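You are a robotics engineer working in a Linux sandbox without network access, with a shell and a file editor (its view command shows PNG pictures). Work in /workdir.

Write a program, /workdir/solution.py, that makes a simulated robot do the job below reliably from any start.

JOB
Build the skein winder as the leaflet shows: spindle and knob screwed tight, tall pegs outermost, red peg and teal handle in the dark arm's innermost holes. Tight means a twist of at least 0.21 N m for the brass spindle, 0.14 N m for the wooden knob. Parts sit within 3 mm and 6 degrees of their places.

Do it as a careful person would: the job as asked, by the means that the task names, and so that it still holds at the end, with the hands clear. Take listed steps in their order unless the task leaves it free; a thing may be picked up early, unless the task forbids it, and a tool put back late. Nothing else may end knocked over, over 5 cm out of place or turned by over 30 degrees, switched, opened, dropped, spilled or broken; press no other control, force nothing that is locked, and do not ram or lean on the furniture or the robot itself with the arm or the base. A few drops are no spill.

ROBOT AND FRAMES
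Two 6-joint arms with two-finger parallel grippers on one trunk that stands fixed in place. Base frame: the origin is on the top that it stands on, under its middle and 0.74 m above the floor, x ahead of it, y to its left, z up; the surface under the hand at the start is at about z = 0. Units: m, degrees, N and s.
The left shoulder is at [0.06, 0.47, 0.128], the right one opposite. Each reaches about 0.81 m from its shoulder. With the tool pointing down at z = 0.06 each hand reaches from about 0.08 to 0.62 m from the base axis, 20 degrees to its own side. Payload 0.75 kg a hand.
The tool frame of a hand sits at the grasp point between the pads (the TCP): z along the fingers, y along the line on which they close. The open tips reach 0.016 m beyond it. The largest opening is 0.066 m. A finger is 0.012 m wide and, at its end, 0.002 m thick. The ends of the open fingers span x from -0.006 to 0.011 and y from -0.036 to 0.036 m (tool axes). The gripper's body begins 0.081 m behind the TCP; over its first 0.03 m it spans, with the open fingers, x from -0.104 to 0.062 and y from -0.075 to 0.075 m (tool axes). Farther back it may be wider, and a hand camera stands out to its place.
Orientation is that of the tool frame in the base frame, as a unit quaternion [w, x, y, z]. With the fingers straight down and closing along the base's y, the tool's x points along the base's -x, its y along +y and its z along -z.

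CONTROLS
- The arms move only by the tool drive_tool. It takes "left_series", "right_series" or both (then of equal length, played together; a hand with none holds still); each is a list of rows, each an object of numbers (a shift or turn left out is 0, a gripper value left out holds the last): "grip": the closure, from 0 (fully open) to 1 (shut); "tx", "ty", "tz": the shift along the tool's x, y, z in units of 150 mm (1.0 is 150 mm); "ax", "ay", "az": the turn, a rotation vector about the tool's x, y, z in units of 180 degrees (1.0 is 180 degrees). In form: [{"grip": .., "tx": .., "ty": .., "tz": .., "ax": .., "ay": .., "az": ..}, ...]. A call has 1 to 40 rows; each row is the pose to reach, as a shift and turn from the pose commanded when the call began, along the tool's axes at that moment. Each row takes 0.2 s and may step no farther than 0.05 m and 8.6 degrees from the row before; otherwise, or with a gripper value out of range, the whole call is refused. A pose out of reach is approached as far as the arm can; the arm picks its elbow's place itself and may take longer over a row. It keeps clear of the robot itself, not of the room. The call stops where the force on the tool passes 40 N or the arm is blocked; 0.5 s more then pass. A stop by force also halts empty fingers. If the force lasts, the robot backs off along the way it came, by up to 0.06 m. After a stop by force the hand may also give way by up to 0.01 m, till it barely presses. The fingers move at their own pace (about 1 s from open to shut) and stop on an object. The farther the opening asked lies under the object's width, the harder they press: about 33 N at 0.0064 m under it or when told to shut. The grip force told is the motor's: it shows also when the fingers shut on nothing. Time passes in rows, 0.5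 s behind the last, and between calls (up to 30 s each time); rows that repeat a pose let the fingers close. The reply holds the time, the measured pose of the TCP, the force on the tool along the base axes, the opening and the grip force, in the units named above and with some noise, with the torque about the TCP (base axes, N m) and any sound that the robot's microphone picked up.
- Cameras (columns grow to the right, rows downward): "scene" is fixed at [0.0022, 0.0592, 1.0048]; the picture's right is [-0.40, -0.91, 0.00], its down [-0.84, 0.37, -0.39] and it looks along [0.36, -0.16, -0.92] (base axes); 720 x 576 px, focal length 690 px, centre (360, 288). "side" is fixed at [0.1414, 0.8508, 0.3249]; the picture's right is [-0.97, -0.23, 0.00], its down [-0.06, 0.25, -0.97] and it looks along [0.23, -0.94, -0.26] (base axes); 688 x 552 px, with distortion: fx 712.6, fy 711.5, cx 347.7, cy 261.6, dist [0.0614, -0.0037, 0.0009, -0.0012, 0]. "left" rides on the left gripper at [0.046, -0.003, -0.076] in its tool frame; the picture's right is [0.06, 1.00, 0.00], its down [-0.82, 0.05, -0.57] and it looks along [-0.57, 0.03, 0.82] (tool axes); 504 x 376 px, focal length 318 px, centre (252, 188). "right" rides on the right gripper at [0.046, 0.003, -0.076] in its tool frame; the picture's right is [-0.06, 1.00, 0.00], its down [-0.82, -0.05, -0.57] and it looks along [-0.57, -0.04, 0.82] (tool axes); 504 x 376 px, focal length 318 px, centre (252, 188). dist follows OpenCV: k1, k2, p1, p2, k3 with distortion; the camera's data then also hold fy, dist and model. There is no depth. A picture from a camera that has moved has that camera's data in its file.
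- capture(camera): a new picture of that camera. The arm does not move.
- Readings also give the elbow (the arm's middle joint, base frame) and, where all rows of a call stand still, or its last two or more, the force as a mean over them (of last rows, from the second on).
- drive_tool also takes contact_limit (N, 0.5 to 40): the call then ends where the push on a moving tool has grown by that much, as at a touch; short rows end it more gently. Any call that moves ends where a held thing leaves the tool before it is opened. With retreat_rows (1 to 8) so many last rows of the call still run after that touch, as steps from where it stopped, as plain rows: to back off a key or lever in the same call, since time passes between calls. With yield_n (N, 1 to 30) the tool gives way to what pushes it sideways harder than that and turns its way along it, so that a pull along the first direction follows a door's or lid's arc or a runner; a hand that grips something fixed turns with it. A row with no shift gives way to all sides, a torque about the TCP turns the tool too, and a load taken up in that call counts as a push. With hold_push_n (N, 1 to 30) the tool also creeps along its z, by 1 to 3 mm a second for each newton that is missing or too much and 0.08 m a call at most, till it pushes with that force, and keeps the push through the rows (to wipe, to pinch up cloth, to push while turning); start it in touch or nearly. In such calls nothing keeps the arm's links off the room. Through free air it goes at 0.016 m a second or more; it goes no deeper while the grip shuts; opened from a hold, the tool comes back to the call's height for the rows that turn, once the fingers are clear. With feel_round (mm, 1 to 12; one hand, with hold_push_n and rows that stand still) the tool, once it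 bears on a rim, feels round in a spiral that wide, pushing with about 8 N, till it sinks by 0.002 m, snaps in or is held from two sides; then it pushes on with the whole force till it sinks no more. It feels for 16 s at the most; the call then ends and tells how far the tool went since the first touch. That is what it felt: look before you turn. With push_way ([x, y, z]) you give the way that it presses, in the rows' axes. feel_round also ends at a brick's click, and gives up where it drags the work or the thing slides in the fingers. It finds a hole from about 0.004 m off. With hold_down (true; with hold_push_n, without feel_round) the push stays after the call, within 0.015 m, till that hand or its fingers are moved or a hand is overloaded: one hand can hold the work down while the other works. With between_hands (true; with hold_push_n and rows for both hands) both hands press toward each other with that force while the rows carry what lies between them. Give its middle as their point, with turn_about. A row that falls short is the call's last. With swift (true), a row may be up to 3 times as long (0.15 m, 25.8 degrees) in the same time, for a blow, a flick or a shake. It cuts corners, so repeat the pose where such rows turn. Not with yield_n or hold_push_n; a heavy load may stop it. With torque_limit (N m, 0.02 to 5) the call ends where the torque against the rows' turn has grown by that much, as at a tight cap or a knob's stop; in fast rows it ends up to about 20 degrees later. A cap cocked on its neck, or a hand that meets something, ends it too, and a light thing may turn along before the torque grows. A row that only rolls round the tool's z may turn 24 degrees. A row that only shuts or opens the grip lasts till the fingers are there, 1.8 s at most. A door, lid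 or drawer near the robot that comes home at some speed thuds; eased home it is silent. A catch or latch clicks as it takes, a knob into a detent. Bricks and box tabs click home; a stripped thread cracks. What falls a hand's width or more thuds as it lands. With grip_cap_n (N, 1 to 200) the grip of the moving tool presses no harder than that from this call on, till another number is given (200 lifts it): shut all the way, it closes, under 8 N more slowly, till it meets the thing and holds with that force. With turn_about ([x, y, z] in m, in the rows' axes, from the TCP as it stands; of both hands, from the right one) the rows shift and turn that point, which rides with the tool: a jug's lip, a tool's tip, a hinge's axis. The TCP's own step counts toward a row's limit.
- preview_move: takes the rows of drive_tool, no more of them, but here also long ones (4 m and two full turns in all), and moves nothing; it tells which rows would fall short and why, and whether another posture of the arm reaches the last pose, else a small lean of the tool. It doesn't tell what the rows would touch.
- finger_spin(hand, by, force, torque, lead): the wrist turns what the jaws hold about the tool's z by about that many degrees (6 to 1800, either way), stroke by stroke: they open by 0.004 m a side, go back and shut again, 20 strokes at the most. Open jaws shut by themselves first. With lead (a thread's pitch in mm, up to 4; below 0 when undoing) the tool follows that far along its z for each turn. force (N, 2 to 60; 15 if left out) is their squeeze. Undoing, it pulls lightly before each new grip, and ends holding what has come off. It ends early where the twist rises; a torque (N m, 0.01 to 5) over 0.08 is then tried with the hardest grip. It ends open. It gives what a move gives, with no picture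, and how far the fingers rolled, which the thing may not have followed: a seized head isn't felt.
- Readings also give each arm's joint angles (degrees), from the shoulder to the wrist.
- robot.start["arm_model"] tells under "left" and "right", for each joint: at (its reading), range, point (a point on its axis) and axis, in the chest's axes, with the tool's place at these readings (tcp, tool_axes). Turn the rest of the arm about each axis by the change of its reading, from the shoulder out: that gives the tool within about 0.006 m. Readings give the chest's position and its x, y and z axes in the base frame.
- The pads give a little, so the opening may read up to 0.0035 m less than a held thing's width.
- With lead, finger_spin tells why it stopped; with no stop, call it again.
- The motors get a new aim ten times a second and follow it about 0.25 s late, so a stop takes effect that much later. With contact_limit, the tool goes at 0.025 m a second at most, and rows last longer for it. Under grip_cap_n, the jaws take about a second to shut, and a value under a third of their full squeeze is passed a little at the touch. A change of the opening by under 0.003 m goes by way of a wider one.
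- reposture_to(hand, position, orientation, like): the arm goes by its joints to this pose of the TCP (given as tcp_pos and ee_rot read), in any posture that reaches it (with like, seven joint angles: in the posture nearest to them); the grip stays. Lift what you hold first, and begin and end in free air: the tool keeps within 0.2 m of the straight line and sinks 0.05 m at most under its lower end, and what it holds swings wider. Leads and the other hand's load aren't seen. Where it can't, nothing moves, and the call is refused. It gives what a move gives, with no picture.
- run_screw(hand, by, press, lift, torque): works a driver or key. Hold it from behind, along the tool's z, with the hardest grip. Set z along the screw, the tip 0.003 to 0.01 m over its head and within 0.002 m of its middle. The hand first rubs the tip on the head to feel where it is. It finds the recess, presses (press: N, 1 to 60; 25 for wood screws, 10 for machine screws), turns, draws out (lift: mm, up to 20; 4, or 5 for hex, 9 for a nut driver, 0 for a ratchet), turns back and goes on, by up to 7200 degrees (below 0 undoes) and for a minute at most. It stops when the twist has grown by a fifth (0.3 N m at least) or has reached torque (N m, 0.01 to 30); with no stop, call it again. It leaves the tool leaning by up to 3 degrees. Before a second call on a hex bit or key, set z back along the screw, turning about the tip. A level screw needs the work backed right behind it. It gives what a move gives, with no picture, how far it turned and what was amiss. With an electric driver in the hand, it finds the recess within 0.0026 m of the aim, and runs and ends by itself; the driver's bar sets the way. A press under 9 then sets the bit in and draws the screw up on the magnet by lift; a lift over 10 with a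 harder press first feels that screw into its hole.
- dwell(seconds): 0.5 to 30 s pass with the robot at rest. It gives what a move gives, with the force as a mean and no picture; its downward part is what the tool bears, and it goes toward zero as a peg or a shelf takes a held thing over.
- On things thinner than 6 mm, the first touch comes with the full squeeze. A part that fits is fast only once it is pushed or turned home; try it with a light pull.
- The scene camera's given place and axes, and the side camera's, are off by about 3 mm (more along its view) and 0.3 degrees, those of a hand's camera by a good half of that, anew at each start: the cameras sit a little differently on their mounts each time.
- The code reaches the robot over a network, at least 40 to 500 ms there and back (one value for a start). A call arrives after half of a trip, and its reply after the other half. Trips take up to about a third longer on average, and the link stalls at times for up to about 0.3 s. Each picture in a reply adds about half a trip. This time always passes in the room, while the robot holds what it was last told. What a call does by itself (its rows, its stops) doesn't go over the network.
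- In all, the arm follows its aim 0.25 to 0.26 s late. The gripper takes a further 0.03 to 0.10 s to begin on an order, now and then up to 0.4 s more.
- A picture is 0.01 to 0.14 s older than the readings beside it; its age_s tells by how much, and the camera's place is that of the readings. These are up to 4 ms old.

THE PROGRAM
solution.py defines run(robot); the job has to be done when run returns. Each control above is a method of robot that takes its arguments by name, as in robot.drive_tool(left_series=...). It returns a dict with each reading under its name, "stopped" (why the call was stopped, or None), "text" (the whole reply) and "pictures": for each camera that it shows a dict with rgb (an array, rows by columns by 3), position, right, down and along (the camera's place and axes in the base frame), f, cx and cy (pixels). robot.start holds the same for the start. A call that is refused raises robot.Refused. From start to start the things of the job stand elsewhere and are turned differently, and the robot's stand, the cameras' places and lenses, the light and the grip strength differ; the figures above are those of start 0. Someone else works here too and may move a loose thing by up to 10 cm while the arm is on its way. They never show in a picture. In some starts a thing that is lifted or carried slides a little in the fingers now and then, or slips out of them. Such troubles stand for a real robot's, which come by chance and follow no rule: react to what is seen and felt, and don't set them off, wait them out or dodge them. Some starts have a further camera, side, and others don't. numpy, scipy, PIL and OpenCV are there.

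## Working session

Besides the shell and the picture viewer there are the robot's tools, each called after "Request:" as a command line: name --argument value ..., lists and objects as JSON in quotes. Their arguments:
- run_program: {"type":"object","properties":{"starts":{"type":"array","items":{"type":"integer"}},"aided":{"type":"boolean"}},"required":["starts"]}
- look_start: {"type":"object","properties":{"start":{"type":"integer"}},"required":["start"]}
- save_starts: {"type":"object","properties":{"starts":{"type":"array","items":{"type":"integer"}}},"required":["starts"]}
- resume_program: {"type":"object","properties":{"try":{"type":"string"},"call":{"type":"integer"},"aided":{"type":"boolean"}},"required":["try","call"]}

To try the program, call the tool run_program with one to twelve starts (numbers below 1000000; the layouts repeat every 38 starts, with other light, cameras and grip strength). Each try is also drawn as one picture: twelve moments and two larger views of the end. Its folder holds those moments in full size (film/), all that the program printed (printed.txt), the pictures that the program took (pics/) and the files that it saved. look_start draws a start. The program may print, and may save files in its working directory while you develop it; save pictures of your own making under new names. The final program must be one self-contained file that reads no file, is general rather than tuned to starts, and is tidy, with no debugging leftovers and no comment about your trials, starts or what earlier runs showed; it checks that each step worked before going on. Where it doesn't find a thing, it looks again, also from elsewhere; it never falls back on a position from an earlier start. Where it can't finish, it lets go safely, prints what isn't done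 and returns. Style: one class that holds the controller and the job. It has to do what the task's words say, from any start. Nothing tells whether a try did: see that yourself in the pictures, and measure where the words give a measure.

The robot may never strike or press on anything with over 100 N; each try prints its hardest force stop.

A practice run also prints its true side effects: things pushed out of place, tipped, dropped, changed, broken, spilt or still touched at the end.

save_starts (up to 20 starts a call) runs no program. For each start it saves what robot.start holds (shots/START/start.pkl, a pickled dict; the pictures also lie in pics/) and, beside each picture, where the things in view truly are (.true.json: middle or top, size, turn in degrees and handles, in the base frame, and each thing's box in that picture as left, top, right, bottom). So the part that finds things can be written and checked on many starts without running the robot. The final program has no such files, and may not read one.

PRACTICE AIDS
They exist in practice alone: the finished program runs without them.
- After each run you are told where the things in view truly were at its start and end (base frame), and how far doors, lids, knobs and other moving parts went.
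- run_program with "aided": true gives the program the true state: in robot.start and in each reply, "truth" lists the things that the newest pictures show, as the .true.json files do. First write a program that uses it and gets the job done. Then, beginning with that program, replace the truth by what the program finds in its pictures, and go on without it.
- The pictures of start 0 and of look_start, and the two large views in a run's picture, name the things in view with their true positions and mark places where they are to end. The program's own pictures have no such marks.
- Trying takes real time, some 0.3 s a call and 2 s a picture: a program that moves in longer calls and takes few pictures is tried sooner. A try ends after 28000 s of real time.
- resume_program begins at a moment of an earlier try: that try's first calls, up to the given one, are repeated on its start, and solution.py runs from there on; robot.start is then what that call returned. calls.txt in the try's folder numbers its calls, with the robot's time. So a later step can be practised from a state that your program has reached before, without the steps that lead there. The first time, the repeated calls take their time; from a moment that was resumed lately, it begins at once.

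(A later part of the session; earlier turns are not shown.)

```bash
cd /workdir; cat src/a_head.py
```

```text
"""Builds the skein winder with two arms.

One Kalman filter holds the poses of all parts and the errors of arms and cameras.  It is fed by
fitting the parts' outlines to pictures, and every move is planned and corrected from it.
"""
import contextlib
import itertools
from collections import Counter
from types import SimpleNamespace

import cv2
import numpy as np
from scipy.spatial import ConvexHull, cKDTree
from scipy.spatial.transform import Rotation

MM = 0.001
DEG = np.pi / 180
HANDS = ("left", "right")
OTHER = {"left": "right", "right": "left"}


# ---------------------------------------------------------------- poses

def frame(position=(0, 0, 0), rotation=np.eye(3)):
    pose = np.eye(4)
    pose[:3, :3], pose[:3, 3] = rotation, position
    return pose


def shift(x=0.0, y=0.0, z=0.0):
    return frame((x, y, z))


def screw(twist):
    """The pose of a shift and a rotation vector."""
    return frame(twist[:3], cv2.Rodrigues(np.array(twist[3:], float))[0])


def twist_of(pose):
    return np.r_[pose[:3, 3], Rotation.from_matrix(pose[:3, :3]).as_rotvec()]


def turn(axis, angle):
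    i, j = {"x": (1, 2), "y": (2, 0), "z": (0, 1)}[axis]
    pose = np.eye(4)
    pose[i, i] = pose[j, j] = np.cos(angle)
    pose[j, i], pose[i, j] = np.sin(angle), -np.sin(angle)
    return pose


def inv(pose):
    return frame(-pose[:3, :3].T @ pose[:3, 3], pose[:3, :3].T)


def apply(pose, points):
    return np.asarray(points) @ pose[:3, :3].T + pose[:3, 3]


def adjoint(pose):
    x, y, z = pose[:3, 3]
    out = np.zeros((6, 6))
    out[:3, :3] = out[3:, 3:] = pose[:3, :3]
    out[:3, 3:] = np.array([[0, -z, y], [z, 0, -x], [-y, x, 0]]) @ pose[:3, :3]
    return out


def blend(start, end, share):
    return start @ screw(twist_of(inv(start) @ end) * share)


def heading(vector):
    return np.arctan2(vector[1], vector[0])


def wrap(angle, period=2 * np.pi):
    return (angle + period / 2) % period - period / 2


def spread(mm, degrees):
    """Standard deviations of a pose: along its axes and about them."""
    return np.r_[np.broadcast_to(mm, 3) * MM, np.broadcast_to(degrees, 3) * DEG]


def pointing(position, yaw, lean=0.0):
    """A tool that points down, leaning toward the direction yaw and closing across it."""
    return frame(position) @ turn("z", yaw) @ turn("y", np.pi - lean)


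# ---------------------------------------------------------------- the robot

SHOULDER = {"left": np.array([0.06, 0.47, 0.128]), "right": np.array([0.06, -0.47, 0.128])}
JOINT_SIGN = {"left": np.array([-1, 1, 1, -1, 1, -1]), "right": np.ones(6)}
LENS = {"left": np.array([46.45, -2.8, -76.15]) * MM, "right": np.array([46.45, 2.8, -76.15]) * MM}
UPPER_ARM, FOREARM, FOREARM_RADIUS, WRIST = np.array([0.06, 0.0, 0.3]), 0.3, 0.04, 0.2
JOINT_RANGE = np.array([[-150, -95, 26, -150, 14, -170], [150, 66, 168, 150, 122, 170]]) * DEG
DEAD_BAND = np.array([0.3, 1.5, 0.7, 0.3, 0.3, 0.3]) * DEG
ROLL_SPAN = 150 * DEG
SHOULDER_FRICTION, STIFFNESS = 1.1, 1300.0
TOUCH, SLACK = 3.5, -3.5
FULL_OPENING, FINGER_TIP = 0.066, 0.016
DRIFT = spread(0.35, 0.15)
ROW_UNITS = np.repeat([0.15, np.pi], 3)
GOOD_FIT, AMPLE_ROOM = 0.45, 0.035
PATIENCE = 4200.0
TABLE = ((-0.03, -0.58), (0.74, 0.5))
BACK_OF_TABLE = 0.56
SEARCH_SPOTS = [(0.15, 0.05), (0.33, 0.05), (0.5, 0.05), (0.62, 0.2), (0.5, 0.3), (0.33, 0.3), (0.15, 0.3)]


def arm_frames(joints):
    """The frames of the six joints and of the tool, from the shoulder."""
    steps = (turn("z", joints[0]), turn("y", joints[1]), frame(UPPER_ARM) @ turn("y", joints[2] - np.pi / 2),
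             shift(FOREARM) @ turn("x", joints[3]), turn("y", joints[4]), turn("x", joints[5]),
             shift(WRIST) @ turn("y", np.pi / 2))
    return list(itertools.accumulate(steps, np.matmul))


def joint_twists(frames):
    return np.stack([adjoint(pose)[:, axis] for pose, axis in zip(frames, (5, 4, 4, 3, 4, 3))], 1)


def arm_joints(tool):
    """The joint angles for a tool pose given from the shoulder; the arm stretches toward a far one."""
    wrist = tool[:3, 3] - WRIST * tool[:3, 2]
    upper, crook = np.linalg.norm(UPPER_ARM), np.arctan2(UPPER_ARM[0], UPPER_ARM[2])
    span = np.clip(np.linalg.norm(wrist), 0.02, upper + FOREARM - 1e-6)
    rise = np.arccos((upper ** 2 + span ** 2 - FOREARM ** 2) / (2 * upper * span))
    bend = np.arccos((upper ** 2 + FOREARM ** 2 - span ** 2) / (2 * upper * FOREARM))
    waist, elbow = heading(wrist), np.pi - bend + crook
    shoulder = np.arctan2(np.hypot(*wrist[:2]), wrist[2]) - rise - crook
    rest = inv(turn("z", waist) @ turn("y", shoulder + elbow - np.pi / 2)) @ tool @ turn("y", -np.pi / 2)
    return np.array([waist, shoulder, elbow, np.arctan2(rest[1, 0], -rest[2, 0]),
                     np.arccos(np.clip(rest[0, 0], -1, 1)), np.arctan2(rest[0, 1], rest[0, 2])])


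def corners(*ranges):
    return np.array(list(itertools.product(*ranges)), float) * MM


def grid(low, high, step):
    axes = [np.linspace(a, b, int(np.ceil((b - a) / step)) + 1) for a, b in zip(low, high)]
    return np.stack(np.meshgrid(*axes), -1).reshape(-1, len(axes))


def solid(points):
    hull = ConvexHull(points)
    return SimpleNamespace(points=points[hull.vertices], planes=np.unique(hull.equations.round(6), axis=0))


def distance_to(piece, points):
    """A lower bound on the distance of the nearest of the points from a convex solid."""
    return (points @ piece.planes[:, :3].T + piece.planes[:, 3]).max(1).min()


def column(x, y, radius, height):
    return np.array([(x + radius * np.cos(a), y + radius * np.sin(a), z)
                     for a in np.arange(0, 2 * np.pi, 0.025 / max(radius, 0.025)) for z in np.arange(height, 0, -0.03)])


FINGER = (np.vstack([corners((-6, 11), (0, 3), (16,)), corners((-26, 26), (0, 27), (-45,))]),
          corners((-28, 28), (0, 45), (-45, -72)))
PALM = [solid(corners(*box)) for box in (((-30, 40), (-78, 78), (-72, -102)), ((-104, 0), (-28, 28), (-81, -140)),
                                         ((-45, 62), (-40, 40), (-81, -230)))]
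TIP_EDGE = corners((-6, 6), (0,), (16,))
FINGERS = {side: [solid(piece * [1, side, 1]) for piece in FINGER] for side in (-1, 1)}
HAND_CLOUD = np.vstack([grid(piece.points.min(0), piece.points.max(0), 0.03) for piece in PALM]
                       + [corners((-16, 16), (-20, 20), (-15,)), corners((-28, 28), (-50, 0, 50), (-50,)), TIP_EDGE])
FOREARM_CLOUD = grid((-FOREARM, -0.035, -0.035), (0, 0.035, 0.035), 0.04)


# ---------------------------------------------------------------- the parts

def bar(colour, length, width, height, notch=0.0, notch_up=True, holes=()):
    """A bar along x with its underside at z = 0, with a halving notch; holes are (x, y, radius)."""
    end, side, top, cut, mid = length / 2 * MM, width / 2 * MM, height * MM, notch / 2 * MM, height / 2 * MM
    lap = (0, mid) if notch_up else (mid, top)
    if not notch:
        outline, lap = [(-end, 0), (end, 0), (end, top), (-end, top)], (0, top)
        boxes = [((-end, -side, 0), (end, side, top))]
    else:
        outline = [(-end, 0), (end, 0), (end, top), (cut, top), (cut, mid), (-cut, mid), (-cut, top), (-end, top)]
        outline = [(x, z if notch_up else top - z) for x, z in outline]
        boxes = [((-end, -side, 0), (-cut, side, top)), ((cut, -side, 0), (end, side, top)),
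                 ((-cut, -side, lap[0]), (cut, side, lap[1]))]
    return SimpleNamespace(
        colour=colour, profile=None, outline=outline, boxes=boxes, end=end, side=side, top=top, rests=[np.eye(4)],
        halo=np.array([(x * end, y * (side + 0.007), top) for x in np.linspace(-0.9, 0.9, 7) for y in (-1, 1)]
                      + [(x * (end + d), 0, top) for x in (-1, 1) for d in (0.008, 0.016, 0.024)]),
        box=solid(corners((-length / 2, length / 2), (-width / 2, width / 2), (0, height))),
        faces=[shift(z=side if k % 2 else mid) @ turn("x", k * np.pi / 2) @ shift(z=-mid) for k in range(4)],
        rings=[(x * MM, y * MM, top if x or y else lap[1], r * MM) for x, y, r in holes],
        core=grid((-0.9 * end, -0.6 * side, 0.8 * top), (0.9 * end, 0.6 * side, 0.8 * top), 0.025),
        cloud=np.vstack([grid((low[0], low[1], high[2]), high, 0.01) for low, high in boxes]))


def leaflet():
    """A sheet that leans back, known by its twelve brown pictures on white."""
    sheet = bar("print", 297, 420, 1)
    sheet.rests = [turn("y", -62 * DEG) @ shift(sheet.end)]
    sheet.core = corners((-105, -20, 62), (-152, -51, 51, 152), (1,))
    sheet.halo = np.vstack([corners((-142, 118, 142), (-150, -75, 0, 75, 150), (1,)),
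                            corners((-105, -20, 62), (-207, 207), (1,))])
    sheet.cloud = grid((-sheet.end, -sheet.side, 0), (sheet.end, sheet.side, 0), 0.02)
    return sheet


def lying(first, second):
    """The pose of a turned part that lies on two rims, each given as (z, radius)."""
    tilt = np.pi / 2 - np.arctan2(second[1] - first[1], second[0] - first[0])
    return turn("y", tilt) @ shift(-first[1] * MM, 0, -first[0] * MM)


def turned(colour, profile, core, rests=(), bore=0.0):
    """A part turned about z; the profile is (z, radius), and the colour shows between the heights core."""
    profile = np.array([(0, 0)] + profile + [(profile[-1][0], 0)], float) * MM
    top, side = profile.max(0)
    angles = np.arange(8) * np.pi / 4
    heights = np.r_[profile[1:-1, 0], np.arange(0, top, 0.012)]
    radii = np.r_[profile[1:-1, 1], np.interp(np.arange(0, top, 0.012), *profile[1:-1].T)]
    inner = (bore * MM + side) / 2 if bore else 0.4 * side
    return SimpleNamespace(
        colour=colour, profile=profile, outline=[], boxes=[], end=side, side=side, top=top,
        box=solid(corners((-side, side), (-side, side), (0, top)) / MM),
        rings=[(0, 0, top, bore * MM)] if bore else [], rests=[np.eye(4), *rests],
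        core=np.array([(inner * np.cos(a), inner * np.sin(a), z) for z in np.linspace(*core, 3) * MM for a in angles]),
        cloud=np.array([(r * np.cos(a), r * np.sin(a), z) for z, r in zip(heights, radii) for a in angles]))


PIN = [(0, 3), (1, 3.8), (11, 3.8)]
ARM_HOLES = [(x, 0, 4.15) for x in (0, -55, 55, -95, 95, -135, 135)]
BOARD_HOLES = [(52, 55, 4.15), (52, -55, 4.15), (-20, 27.5, 4.15)]
SHAPES = {
    "foot": bar("pale", 220, 36, 20, 37, True, [(0, 0, 7)]),
    "cross foot": bar("dark", 220, 36, 20, 37, False, [(0, 0, 4.5)]),
    "pale arm": bar("pale", 300, 30, 16, 30.8, True, ARM_HOLES),
    "dark arm": bar("dark", 300, 30, 16, 30.8, False, ARM_HOLES),
    "board": bar("board", 275, 160, 18, holes=BOARD_HOLES),
    "leaflet": leaflet(),
    "spindle": turned("brass", [(0, 3), (1, 3.8), (16, 3.8), (16, 13.7), (38, 13.7), (38, 3.9), (60.5, 3.9), (60.5, 3),
                                (67, 3), (69, 1.9)], (21, 33), [lying((16, 13.7), (38, 13.7))]),
    "knob": turned("dark", [(0, 15), (12, 15), (18, 9), (20, 4)], (4, 13),
                   [shift(z=0.02) @ turn("y", np.pi), lying((0, 15), (12, 15))]),
    "red peg": turned("red", PIN + [(11, 6.5), (36, 6.5), (42, 9), (48, 5)], (17, 42),
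                      [lying((11, 6.5), (42, 9))]),
    "handle": turned("teal", PIN + [(11, 7.6), (25, 7.8), (42, 11.8), (58, 12), (67, 6)], (22, 58),
                     [lying((11, 7.6), (42, 11.8))]),
}
SHAPES["knob"].rings = [(0, 0, 0, 3.1 * MM)]
WASHERS = {"first washer": (-101, 35, 26), "second washer": (-101, -35, 26)}
TALL_PEGS = {f"tall peg {k + 1}": (x, y, 7)
             for k, (x, y) in enumerate([(52.5, 0), (112.5, 55), (112.5, 0), (112.5, -55)])}
SHAPES.update(dict.fromkeys(WASHERS, turned("white", [(0, 14), (3, 14)], (2, 3), bore=4.4)))
SHAPES.update(dict.fromkeys(TALL_PEGS, turned("tan", PIN + [(11, 7), (83, 7), (93, 9), (99, 5)],
                                              (25, 90), [lying((11, 7), (93, 9))])))
BARS = ("foot", "cross foot", "pale arm", "dark arm")
SMALL_PARTS = ("spindle", "red peg", "handle", "knob")
PEGS = (*TALL_PEGS, "red peg", "handle")


def fitting(part, on, place, gate=0, snug=4, play=4):
    """A step of the job.  Heights above the part's place, in mm: where it can first catch (gate), and how high
    it may be when it has gone in (snug) and when it has been let go (play)."""
    return SimpleNamespace(part=part, on=on, place=place, spin=np.eye(4), gate=gate * MM, snug=snug * MM,
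                           play=play * MM)


def leaflet_steps():
    across = turn("z", np.pi / 2)
    holes = [*itertools.product(("pale arm", "dark arm"), (0.135, -0.135)), ("dark arm", 0.055), ("dark arm", -0.055)]
    return [
        fitting("foot", None, None),
        fitting("cross foot", "foot", across, 20, 3, 3.5),
        fitting("spindle", "cross foot", shift(z=0.004), 16, 10, 10),
        fitting("first washer", "spindle", shift(z=0.038), 31, 6, 2.5),
        fitting("pale arm", "spindle", shift(z=0.041), 28, 3, 3.5),
        fitting("dark arm", "pale arm", across, 20, 3, 3.5),
        fitting("second washer", "spindle", shift(z=0.057), 12, 1.5, 1.5),
        fitting("knob", "spindle", shift(z=0.061), 8, 10, 10),
        *(fitting(peg, arm, shift(x, 0, 0.005), 11, 4, 5) for peg, (arm, x) in zip(PEGS, holes)),
    ]


FAINT = dict.fromkeys(TALL_PEGS, 2.5)
TIGHT = {"spindle": 0.21, "knob": 0.14}
SEARCH = MM * np.array([(0, 0), (0, 0), (0, 0), (0.7, 0), (-0.7, 0), (0, 0.7), (0, -0.7), (-1, 1), (1, 1), (1, -1),
                        (-1, -1), (0, 0), (1.5, 0), (-1.5, 0)])
WIDE_GAP, NARROW_GAP = 0.016, 0.009
PRESS_OPENING, PRESS_MOMENT = 0.003, 0.52
ARM_HEADING, ARM_SWEEP = 125 * DEG, 0.18
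# Where a part is gripped along its axis, and how far the fingertips reach beyond that: by choice, and at least.
GRIPS = {"spindle": [(31, 7, 5)], "knob": [(7, 4.5, 3)], "red peg": [(42, 9, 4)], "handle": [(50, 9, 5)],
         **dict.fromkeys(TALL_PEGS, [(93, 9, 4), (52, 7, 3), (28, 7, 3)]), **dict.fromkeys(WASHERS, [(1.5, 2.7, 1)])}


def holds_on(name):
    """The ways to hold a part, as (cost, tool pose in the part's frame)."""
    shape, holds = SHAPES[name], []
    if name in BARS:
        for lean in np.array([0, -15, -30, 15, 30]) * DEG:
            tips = pointing((shape.side + 0.017 + 0.015 * max(lean, 0), 0, 0.003 + 0.008 * abs(np.sin(lean))), 0, lean)
            holds.append((0.3 + abs(lean) + 2 * max(lean, 0), tips @ shift(z=-FINGER_TIP)))
        return [(-0.7, pointing((0, 0, 0.0022 + FINGER_TIP), 0))] * (shape.colour == "pale") + holds
    leans = sorted(range(-36, 37, 12) if name in WASHERS else range(-96, 97, 12), key=abs)
    leans += [132, -132] * (name == "knob")
    for lean, (height, *depths) in itertools.product(np.array(leans) * DEG, np.array(GRIPS[name]) * MM):
        rise = 0.003 * abs(np.sin(lean)) * (name == "knob" and abs(lean) < np.pi / 2)
        for shallow, beyond in enumerate(depths):
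            hold = pointing((0, 0, height + rise), 0, lean) @ shift(z=beyond - FINGER_TIP)
            x, _, z = apply(inv(hold), [0, 0, -0.01 * (name in PEGS)]) - LENS["right"]
            unseen = np.clip(((14 if name in PEGS else 10) - np.arctan2(-x, z) / DEG) / 4, 0, 2 + (name in PEGS))
            if name in PEGS:
                x, _, z = apply(hold, LENS["right"])
                unseen += np.clip(2 - (abs(x) * shape.top / max(z, 0.01) - shape.side) / 0.004, lean < 0, 2)
            holds.append((abs(lean) + 2 * (lean != 0 and name in TIGHT) + shallow + unseen - 3 * height, hold))
    return holds


def width_in(name, grasp):
    """How wide a part is between the fingers."""
    shape = SHAPES[name]
    return shape.top if name in BARS and abs(grasp[2, 1]) > 0.7 else 2 * shape.side


# Ranges of hue (degrees), saturation and log brightness, with the table as the neutral.
COLOURS = {
    "pale": ((0, 15), (0.22, 0.9), (-0.6, 0.6)), "dark": ((-22, 2), (0.17, 0.8), (-1.8, -0.35)),
    "board": ((-4, 10), (0.3, 0.9), (-1.3, -0.25)), "tan": ((1, 18), (0.25, 0.9), (-1.1, 0.4)),
    "brass": ((10, 30), (0.6, 3.0), (-1.6, 0.9)), "red": ((-42, -18), (0.55, 3.0), (-1.9, 0.3)),
    "teal": ((125, 178), (0.4, 3.0), (-2.0, 0.3)), "white": ((-200, 200), (-1, 0.18), (-1.3, 0.8)),
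    "glint": ((12, 60), (0.06, 3.0), (0.02, 2.0)), "table": ((-200, 200), (-1, 0.16), (-9, 9)),
    "robot": ((-200, 200), (-1, 0.17), (-5, -0.75)),
}


def outline_points(shape, eye, step):
    """Points on the edges and contours that a shape may show to an eye, and their directions."""
    points, tangents = [], []

    def line(a, b):
        a, way = np.array(a), np.subtract(b, a)
        count = max(2, int(np.linalg.norm(way) / step))
        points.append(a + np.outer((np.arange(count) + 0.5) / count, way))
        tangents.append(np.tile(way / np.linalg.norm(way), (count, 1)))

    angles = np.arange(48) * np.pi / 24
    out = np.stack([np.cos(angles), np.sin(angles), 0 * angles], 1)
    around = np.cross([0, 0, 1], out)
    for (x0, z0), (x1, z1) in zip(shape.outline, shape.outline[1:] + shape.outline[:1]):
        line((x0, -shape.side, z0), (x0, shape.side, z0))
        for y in (-shape.side, shape.side):
            line((x0, y, z0), (x1, y, z1))
    for x, y, z, radius in shape.rings:
        if (eye[2] > z) == (z > 0):
            points.append(out * radius + [x, y, z])
            tangents.append(around)
    if shape.profile is not None:
        ways = np.diff(shape.profile, axis=0)
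        ways /= np.linalg.norm(ways, axis=1)[:, None]
        for k, (z, radius) in enumerate(shape.profile[1:-1], 1):
            ring = out * radius + [0, 0, z]
            facing = [((eye - ring) * out).sum(1) * rise > (eye[2] - z) * flare for rise, flare in ways[k - 1:k + 1]]
            bend = ways[k - 1, 0] * ways[k, 1] - ways[k - 1, 1] * ways[k, 0]
            shows = (facing[0] != facing[1]) & (bend < 0) | facing[0] & facing[1] & (bend < -0.8)
            points.append(ring[shows])
            tangents.append(around[shows])
            rise, flare = ways[k]
            graze = (radius + flare / max(rise, 1e-6) * (eye[2] - z)) / (np.hypot(*eye[:2]) + 1e-9)
            if rise > 0.05 and abs(graze) < 1:
                for angle in heading(eye) + np.arccos(graze) * np.array([-1, 1]):
                    line(*[(r * np.cos(angle), r * np.sin(angle), h) for h, r in shape.profile[k:k + 2]])
    return np.vstack(points), np.vstack(tangents)


def hidden_by(shape, eye, points, skin=0.00015):
    """Which of the points the shape hides from the eye; all are given in the shape's frame."""
    rays = np.where(np.abs(points - eye) < 1e-9, 1e-9, points - eye)
    hidden = np.zeros(len(points), bool)
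    for low, high in shape.boxes:
        a, b = (np.array(low) + skin - eye) / rays, (np.array(high) - skin - eye) / rays
        enter, leave = np.minimum(a, b).max(1), np.maximum(a, b).min(1)
        hidden |= (enter < leave) & (enter < 1) & (leave > 0)
    for (z0, r0), (z1, r1) in itertools.pairwise([] if shape.profile is None else shape.profile):
        if z1 > z0:
            a, b = (z0 + skin - eye[2]) / rays[:, 2], (z1 - skin - eye[2]) / rays[:, 2]
            enter, leave = np.maximum(np.minimum(a, b), 0), np.minimum(np.maximum(a, b), 1)
            flare = (r1 - r0) / (z1 - z0)
            radius, growth = r0 - skin + flare * (eye[2] - z0), flare * rays[:, 2]
            square = (rays[:, :2] ** 2).sum(1) - growth ** 2
            linear = rays[:, :2] @ eye[:2] - radius * growth
            for t in (enter, leave, np.clip(-linear / (square + 1e-15), enter, leave)):
                hidden |= (enter < leave) & (square * t * t + 2 * linear * t + eye[:2] @ eye[:2] < radius ** 2)
    return hidden


# ---------------------------------------------------------------- pictures

def camera_pose(picture):
    left, _, right = np.linalg.svd(np.stack([picture["right"], picture["down"], picture["along"]], 1))
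    return frame(picture["position"], left @ right)


def tones(rgb):
    """Log brightness and two colour contrasts."""
    red, green, blue = np.moveaxis(np.log(rgb.astype(np.float32) + 6), -1, 0)
    return np.stack([(red + green + blue) / 3, red - blue, green - (red + blue) / 2], -1)


def colour_match(tone, colour):
    values = np.degrees(np.arctan2(tone[..., 2], tone[..., 1])), np.hypot(tone[..., 1], tone[..., 2]), tone[..., 0]
    match = 1.0
    for value, (low, high), soft in zip(values, COLOURS[colour], (6, 0.12, 0.25)):
        match = match * np.clip(np.minimum(value - low, high - value) / soft + 0.5, 0, 1)
    return match.astype(np.float32)


def sample(image, pixels, outside=0.0):
    flat = pixels.reshape(-1, pixels.shape[-2], 2).astype(np.float32)
    values = cv2.remap(image, flat, None, cv2.INTER_LINEAR, borderValue=(outside,) * 4)
    return values.reshape(pixels.shape[:-1] + image.shape[2:])


def project(view, points):
    return points[..., :2] / np.maximum(points[..., 2:], 1e-3) * view.focal + view.centre


def back_project(view, camera, pixels, height):
    """Where the rays of pixels meet a level plane."""
    rays = np.c_[(pixels - view.centre) / view.focal, np.ones(len(pixels))] @ camera[:3, :3].T
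    return camera[:3, 3] + rays * ((height - camera[2, 3]) / np.minimum(rays[:, 2], -0.05))[:, None]


def peaks(image, count, apart):
    """The pixels of the highest clear maxima."""
    rows, columns = np.nonzero((image >= cv2.dilate(image, np.ones((apart, apart)))) & (image > 0.08))
    return np.c_[columns, rows][np.argsort(-image[rows, columns])[:count]]


def pixel_motion(view, pose, points):
    """How the pixels of a body's points move with a small twist of the body."""
    seen = apply(pose, points)
    by_point = np.zeros((len(points), 2, 3))
    by_point[:, 0, 0] = by_point[:, 1, 1] = 1
    by_point[:, :, 2] = -seen[:, :2] / seen[:, 2:]
    by_shift = by_point @ pose[:3, :3] * (view.focal / seen[:, 2])[:, None, None]
    return np.concatenate([by_shift, np.cross(points[:, None], by_shift)], 2)


def contrast(rgb):
    red, green, blue = np.moveaxis(np.log(rgb + 18), -1, 0)
    return np.stack([(red + green + blue) / 3, (red - blue) * 1.2, (red + blue - 2 * green) * 0.8], -1)


def find_edges(view, pixels, normals, reach, gain):
    """The distance to the likeliest edge along each normal, and how clear that edge is."""
    steps = np.arange(-reach - 1.5, reach + 1.51, 0.5)
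    across = pixels[:, None] + normals[:, None] * steps[:, None]
    along = normals[:, None, ::-1] * [-1, 1]
    colours = sum(sample(view.rgb, np.clip(across + along * k, 0, view.size - 1)) for k in (-1, 0, 1)) / 3
    strength, slope = (np.linalg.norm(c[:, 4:] - c[:, :-4], axis=2) for c in (gain * contrast(colours), colours))
    steps = steps[2:-2]
    peak = np.zeros_like(strength)
    peak[:, 1:-1] = strength[:, 1:-1] * (strength[:, 1:-1] >= np.maximum(strength[:, 2:], strength[:, :-2]))
    best = (np.minimum(peak, 0.35) * np.exp(-0.5 * (steps / (0.6 * reach)) ** 2)).argmax(1)
    rows = np.arange(len(best))
    near = np.clip(best[:, None] + np.arange(-3, 4), 0, len(steps) - 1)
    weight = slope[rows[:, None], near]
    weight = np.maximum(weight - 0.5 * weight.max(1)[:, None], 0) + 1e-9
    return (weight * steps[near]).sum(1) / weight.sum(1), np.clip((peak[rows, best] - 0.04) / 0.12, 0, 1)


class Setback(Exception):
    """A step did not work out."""
```

```bash
cd /workdir; cat src/b_est.py
```

```text
class WinderBuilder:
    """The controller and the job."""

    def __init__(self, robot):
        self.robot = robot
        self.random = np.random.default_rng(0)
        self.reply = robot.start
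        self.nodes, self.covariance = {}, np.zeros((0, 0))
        self.arms, self.neutral = {}, {}
        self.add("scene", None, camera_pose(robot.start["pictures"]["scene"]), spread((3, 3, 7), 0.35))
        for hand in HANDS:
            arm = self.arms[hand] = SimpleNamespace(holds=None, held_width=0.0, steadies=None, push=0.0,
                                                    way=np.zeros(6))
            self.read(hand)
            arm.aim = arm.reading
            camera = camera_pose(robot.start["pictures"][hand])
            arm.mount = frame(LENS[hand], arm.reading[:3, :3].T @ camera[:3, :3])
            arm.bias = frame(apply(arm.reading, LENS[hand]) - camera[:3, 3])
            self.add(hand + " base", None, frame(SHOULDER[hand]), spread(3, 0.5))
            self.add(hand + " joints", None, np.zeros(6), np.array([1.5, 1, 1.2, 4, 2, 3.5]) * DEG)
            self.add(hand + " tool", hand, np.eye(4), DRIFT)
            self.add(hand + " camera", hand + " tool", arm.mount, spread(2.5, 0.3))
        self.start_job()

    # ------------------------------------------------------------ the filter

    def add(self, name, parent, local, sigma):
        """Enters a frame into the filter, placed in its parent's frame."""
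        size = len(self.covariance)
        if name not in self.nodes:
            self.nodes[name] = SimpleNamespace(rows=slice(size, size + 6), lost=False)
            self.covariance = np.pad(self.covariance, (0, 6))
        node = self.nodes[name]
        node.parent, node.local = parent, local
        self.covariance[node.rows] = self.covariance[:, node.rows] = 0
        self.covariance[node.rows, node.rows] = np.diag(np.square(sigma))

    def locate(self, name):
        """The pose of a frame, and how it moves with the filter's errors."""
        if name is None:
            return np.eye(4), np.zeros((6, len(self.covariance)))
        if name in HANDS:
            arm, offsets = self.arms[name], self.nodes[name + " joints"]
            base, motion = self.locate(name + " base")
            frames = arm_frames(arm.joints + offsets.local)
            motion[:, offsets.rows] = adjoint(base) @ joint_twists(frames)
            return base @ frames[-1] @ inv(frame(SHOULDER[name]) @ arm_frames(arm.joints)[-1]) @ arm.reading, motion
        node = self.nodes[name]
        pose, motion = self.locate(node.parent)
        pose = pose @ node.local
        motion[:, node.rows] = adjoint(pose)
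        return pose, motion

    def pose(self, name):
        return self.locate(name)[0]

    def relative(self, viewer, name):
        (origin, origin_motion), (pose, motion) = self.locate(viewer), self.locate(name)
        return inv(origin) @ pose, adjoint(inv(pose)) @ (motion - origin_motion)

    def attach(self, name, parent):
        """From now on the frame moves with this parent."""
        node = self.nodes[name]
        node.local, motion = self.relative(parent, name)
        node.parent = parent
        across = motion @ self.covariance
        across[:, node.rows] = across @ motion.T
        self.covariance[node.rows], self.covariance[:, node.rows] = across, across.T

    def loosen(self, name, about, sigma, keep=1.0):
        """Adds doubt along the axes of the frame about, and forgets what is known along those not kept."""
        rows = self.nodes[name].rows
        change = adjoint(inv(self.pose(name)) @ about)
        kept = change * np.asarray(keep) @ np.linalg.inv(change)
        self.covariance[rows] = kept @ self.covariance[rows]
        self.covariance[:, rows] = self.covariance[:, rows] @ kept.T
        self.covariance[rows, rows] += change * np.square(sigma) @ change.T

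    def put(self, name, pose):
        node = self.nodes[name]
        node.local = inv(self.pose(node.parent)) @ pose

    def fuse(self, viewer, name, fit):
        """Updates the filter with a fitted pose of a frame as the viewer sees it."""
        before = {key: node.local for key, node in self.nodes.items()}
        error = np.zeros(len(self.covariance))
        for _ in range(3):
            pose, motion = self.relative(viewer, name)
            cross = self.covariance @ motion.T
            gain = cross @ np.linalg.inv(np.eye(6) + fit.weight @ motion @ cross)
            error = gain @ (fit.pull - fit.weight @ (twist_of(inv(fit.pose) @ pose) - motion @ error))
            for key, node in self.nodes.items():
                step = error[node.rows]
                node.local = before[key] + step if key.endswith("joints") else before[key] @ screw(step)
        self.covariance -= gain @ fit.weight @ cross.T
        self.covariance = (self.covariance + self.covariance.T) / 2

    def surprise(self, viewer, name, fit):
        """The squared Mahalanobis distance of a fit from what the filter expects."""
        pose, motion = self.relative(viewer, name)
        doubt = motion @ self.covariance @ motion.T
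        pull = fit.pull - fit.weight @ twist_of(inv(fit.pose) @ pose)
        scaled = np.linalg.solve(np.eye(6) + fit.weight @ doubt, pull)
        return scaled @ np.linalg.solve(fit.weight + np.eye(6), pull)

    def known(self, name):
        node = self.nodes.get(name)
        return name not in SHAPES or node is not None and not node.lost and self.known(node.parent)

    def parts(self):
        return [name for name in SHAPES if self.known(name)]

    # ------------------------------------------------------------ seeing

    def view_of(self, camera, picture):
        rgb = picture["rgb"].astype(np.float32)
        view = SimpleNamespace(
            camera=camera if camera == "scene" else camera + " camera", rgb=rgb, focal=picture["f"], maps={},
            centre=np.array([picture["cx"], picture["cy"]]) - 0.5, size=np.array(rgb.shape[1::-1]))
        tone = tones(cv2.GaussianBlur(rgb, (0, 0), 0.7))
        coarse = tone[::4, ::4].reshape(-1, 3)
        plain = coarse[(np.abs(coarse[:, 1:] - self.neutral.get(camera, np.zeros(3))[1:]).max(1) < 0.25)
                       & (coarse[:, 0] > np.percentile(coarse[:, 0], 97) - 0.5)]
        if camera not in self.neutral or len(plain) > 0.15 * len(coarse):
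            self.neutral[camera] = np.median(plain if len(plain) else coarse, 0)
        view.tone = tone - self.neutral[camera].astype(np.float32)
        if camera in HANDS:
            arm = self.arms[camera]
            arm.reading = arm.bias @ camera_pose(picture) @ inv(arm.mount)
            fingers = np.zeros(rgb.shape[:2], np.uint8)
            for side in FINGERS:
                for piece in FINGERS[side]:
                    points = apply(inv(self.nodes[view.camera].local), piece.points + [0, side * arm.opening / 2, 0])
                    pixels = project(view, np.maximum(points, [-1, -1, 0.008]))
                    cv2.fillConvexPoly(fingers, cv2.convexHull(pixels.astype(np.int32)), 1)
            near = cv2.dilate(fingers, np.ones((25, 25)))
            blind = (fingers & (colour_match(view.tone - np.float32([0.5, 0, 0]), "robot") > 0.4)
                     | near & (colour_match(view.tone + np.float32([0.35, 0, 0]), "robot") > 0.4))
        else:
            blind = cv2.morphologyEx((colour_match(view.tone, "robot") > 0.4).astype(np.uint8), cv2.MORPH_OPEN,
                                     np.ones((7, 7)))
        view.blind = cv2.dilate(blind, np.ones((5, 5))).astype(np.float32)
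        return view

    def edge_map(self, view, blur):
        """The picture's structure tensor at one scale."""
        if blur not in view.maps:
            smooth = cv2.GaussianBlur(contrast(view.rgb), (0, 0), blur)
            dx, dy = (cv2.Sobel(smooth, -1, *order) * (blur / 3) for order in ((1, 0), (0, 1)))
            tensor = np.dstack([(dx * dx).sum(2), 2 * (dx * dy).sum(2), (dy * dy).sum(2)])
            view.maps[blur] = tensor * (cv2.GaussianBlur(view.blind, (0, 0), blur / 2) < 0.1)[..., None]
        return view.maps[blur]

    def colour_map(self, view, colour, blur=0):
        if (colour, blur) not in view.maps:
            if blur:
                match = cv2.GaussianBlur(self.colour_map(view, colour), (0, 0), blur)
            elif colour == "print":
                darker = cv2.morphologyEx(view.tone[..., 0], cv2.MORPH_BLACKHAT, np.ones((31, 31)))
                match = np.clip(darker / 0.2 - 0.4, 0, 1) * (1 - view.blind)
            elif colour == "brass":
                match = np.maximum(colour_match(view.tone, colour), colour_match(view.tone, "glint"))
            else:
                match = colour_match(view.tone, colour)
            view.maps[colour, blur] = match
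        return view.maps[colour, blur]

    def in_sight(self, view, name, pose, others):
        """The outline and core points of a part that the picture should show, or None if they are too few."""
        shape, eye = SHAPES[name], inv(pose)[:3, 3]
        edge, tangents = outline_points(shape, eye, max(np.linalg.norm(eye) * 4 / view.focal, MM))
        points = np.vstack([edge, shape.core])
        seen = apply(pose, points)
        pixels = project(view, seen)
        on_edge = np.arange(len(points)) < len(edge)
        front = ~on_edge
        front[on_edge] = ~hidden_by(shape, eye, edge)
        shown = front & (seen[:, 2] > 0.03) & (np.minimum(pixels, view.size - 1 - pixels).min(1) > 3)
        shown &= sample(view.blind, np.clip(pixels, -9, 9999)) < 0.01
        for other, place in others.items():
            if other != name and shown.any():
                rays = seen[shown] / np.linalg.norm(seen[shown], axis=1)[:, None]
                size = SHAPES[other].end + SHAPES[other].side + SHAPES[other].top
                if np.linalg.norm(np.cross(rays, place[:3, 3]), axis=1).min() < size:
                    shown[shown] = ~hidden_by(SHAPES[other], inv(place)[:3, 3], apply(inv(place), seen[shown]))
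        chosen = np.flatnonzero(shown & on_edge)
        chosen = chosen[np.unique(np.floor(pixels[chosen] / 2) @ [1, 1000], return_index=True)[1]]
        if len(chosen) < 10:
            return None
        ways = project(view, apply(pose, edge[chosen] + 1e-4 * tangents[chosen])) - pixels[chosen]
        normals = ways[:, ::-1] * [-1, 1] / (np.linalg.norm(ways, axis=1)[:, None] + 1e-12)
        return SimpleNamespace(points=edge[chosen], pixels=pixels[chosen], normals=normals,
                               core=points[shown & ~on_edge], share=shown[on_edge].sum() / front[on_edge].sum())

    def search(self, view, name, pose, doubt, sight):
        """Coarse to fine search, within the doubt, for the pose at which edges and colour match best."""
        thin = slice(None, None, len(sight.points) // 120 + 1)
        points, normals = np.vstack([sight.points[thin], sight.core]), sight.normals[thin]
        values, vectors = np.linalg.eigh(doubt)
        root = vectors * np.sqrt(np.maximum(values, 0))
        motion = pixel_motion(view, pose, points).reshape(-1, 6) @ root
        values, vectors = np.linalg.eigh(motion.T @ motion / len(points))
        root, reach = root @ vectors, np.sqrt(np.maximum(values, 1e-9))
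        facing = np.c_[normals[:, 0] ** 2, normals[:, 0] * normals[:, 1], normals[:, 1] ** 2].astype(np.float32)
        best, width = np.zeros((1, 6)), np.full(6, 1.3)
        for blur in (8, 4, 2, 1):
            if reach.max() < blur * 1.2 or blur > max(np.ptp(sight.pixels, axis=0).min() / 5, 2):
                continue
            tried = np.vstack([best, best[self.random.integers(len(best), size=900)]
                               + self.random.normal(size=(900, 6)) * width])
            twists = tried @ root.T
            moved = points @ Rotation.from_rotvec(twists[:, 3:]).as_matrix().transpose(0, 2, 1) + twists[:, None, :3]
            pixels = np.clip(project(view, apply(pose, moved)), -9, 9999)
            edges = (sample(self.edge_map(view, blur), pixels[:, :len(normals)]) * facing).sum(2)
            edges = np.sqrt(np.maximum(edges, 0)) * FAINT.get(name, 1)
            score = np.minimum(edges / 0.3, 1).mean(1) - 0.004 * (tried ** 2).sum(1)
            if len(sight.core):
                colours = sample(self.colour_map(view, SHAPES[name].colour, blur), pixels[:, len(normals):], 0.3)
                score += 0.5 * colours.mean(1)
            best, width = tried[np.argsort(-score)[:25]], np.minimum(0.8 * blur / reach, 0.6)
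        return pose @ screw(root @ best[0])

    def fit(self, view, name, expected, doubt, others):
        """Fits a part's outline to a picture, starting from a pose expected with this covariance."""
        sight = self.in_sight(view, name, expected, others)
        if sight is None:
            return None
        pose = self.search(view, name, expected, doubt, sight)
        for reach in (4, 3, 2):
            sight = self.in_sight(view, name, pose, others)
            if sight is None:
                return None
            offsets, clear = find_edges(view, sight.pixels, sight.normals, reach, FAINT.get(name, 1))
            motion = np.einsum("ni,nij->nj", sight.normals, pixel_motion(view, pose, sight.points))
            away, step = twist_of(inv(expected) @ pose), np.zeros(6)
            for softness in (reach / 2, reach / 4, reach / 5, reach / 5):
                trust = clear / (1 + ((offsets - motion @ step) / softness) ** 2) / (0.25 + len(offsets) / 250)
                weight, pull = motion.T * trust @ motion, motion.T * trust @ offsets
                step = np.linalg.solve(np.eye(6) + doubt @ weight, doubt @ pull - away)
            pose = pose @ screw(step)
        middle = sight.points.mean(0)
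        ray = np.r_[middle - inv(pose)[:3, 3], 0, 0, 0] * 0.1 * MM / np.linalg.norm(sight.points.std(0))
        change = adjoint(frame(middle))
        floor = change * spread(0.08 + 0.3 * np.linalg.norm(pose[:3, 3]), 0.12) ** 2 @ change.T + np.outer(ray, ray)
        damp = np.linalg.inv(np.eye(6) + weight @ floor)
        edges = (clear * np.exp(-0.5 * ((offsets - motion @ step) / 0.6) ** 2)).mean()
        colours = self.colour_map(view, SHAPES[name].colour)
        colour = sample(colours, project(view, apply(pose, sight.core))).mean() if len(sight.core) else 0.4
        edges *= 1.25 if name == "spindle" else 1
        return SimpleNamespace(pose=pose, weight=damp @ weight, pull=damp @ (pull - weight @ step), edges=edges,
                               colour=colour, count=len(offsets), share=sight.share,
                               score=edges * min(1, 0.2 + 2 * colour if name in WASHERS else 0.65 + colour))

    def others_in(self, view):
        camera = inv(self.pose(view.camera))
        return {name: camera @ self.pose(name) for name in self.parts()}

    def refit(self, view, name, boldness):
        """Fits a known part, allowing for its having got out of place."""
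        known = self.covariance.copy()
        self.shake(name, boldness)
        expected, motion = self.relative(view.camera, name)
        doubt, self.covariance = motion @ self.covariance @ motion.T, known
        return self.fit(view, name, expected, doubt, self.others_in(view))

    def track(self, view, name, boldness=1.0):
        """Updates a part from a picture: True if it is seen, False if it is missing, None if out of sight."""
        fit = self.refit(view, name, boldness)
        self.noted(view, name, fit)
        if fit is None or fit.share < 0.15 and fit.count < (20 if fit.score > 0.75 else 40):
            return None
        moved = self.surprise(view.camera, name, fit) > 16
        if fit.score < GOOD_FIT + 0.15 * moved - 0.12 * bool(self.holder_of(name)):
            return False if fit.share > 0.4 else None
        if moved:
            self.shake(name, 2 * boldness)
        self.fuse(view.camera, name, fit)
        return True

    def noted(self, view, name, fit):
        pass

    def shake(self, name, boldness=1.0):
        """Allows for the ways in which a part, and all that it rests on, can get out of place unnoticed."""
        node, pose = self.nodes[name], self.pose(name)
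        if node.parent is None:
            self.loosen(name, frame(pose[:3, 3]), spread((2, 2, 0), (0, 0, 1.5)) * boldness)
        elif node.parent.endswith("tool"):
            self.loosen(name, self.pose(node.parent), spread((1.5, 0, 2), (0.3, 2, 0.3)) * boldness)
        else:
            self.loosen(name, pose, spread(0.2, np.array([1, 1, 3]) * boldness if name == "pale arm" else 0.25))
            self.shake(node.parent, boldness)

    def take_in(self, view):
        """Updates all parts that a picture shows, the largest first; tells which of them were seen."""
        others = self.others_in(view)
        sights = {name: self.in_sight(view, name, pose, others) for name, pose in others.items() if name != "leaflet"}
        names = sorted((name for name in sights if sights[name]), key=lambda name: -len(sights[name].points))
        seen = {name: self.track(view, name) for name in names}
        if any(seen.values()):
            seen.update({name: self.track(view, name) for name in names if seen[name] is False})
        return seen

    def look(self, camera):
        view = self.view_of(camera, self.robot.capture(camera=camera)["pictures"][camera])
        view.seen = self.take_in(view)
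        return view

    def read(self, hand):
        arm, (w, x, y, z) = self.arms[hand], self.reply[hand + "_ee_rot"]
        arm.reading = frame(self.reply[hand + "_tcp_pos"], Rotation.from_quat([x, y, z, w]).as_matrix())
        arm.joints = np.delete(self.reply[hand + "_joint angles"], 2) * DEG * JOINT_SIGN[hand]
        arm.opening = self.reply[hand + "_gripper_width"]

    def drift(self, hand, distance):
        """The arm's unexplained error changes as the arm moves."""
        node, kept = self.nodes[hand + " tool"], np.exp(-distance / 0.2)
        node.local = screw(twist_of(node.local) * kept)
        self.loosen(hand + " tool", self.pose(hand + " tool"), DRIFT * np.sqrt(1 - kept ** 2), kept)
```

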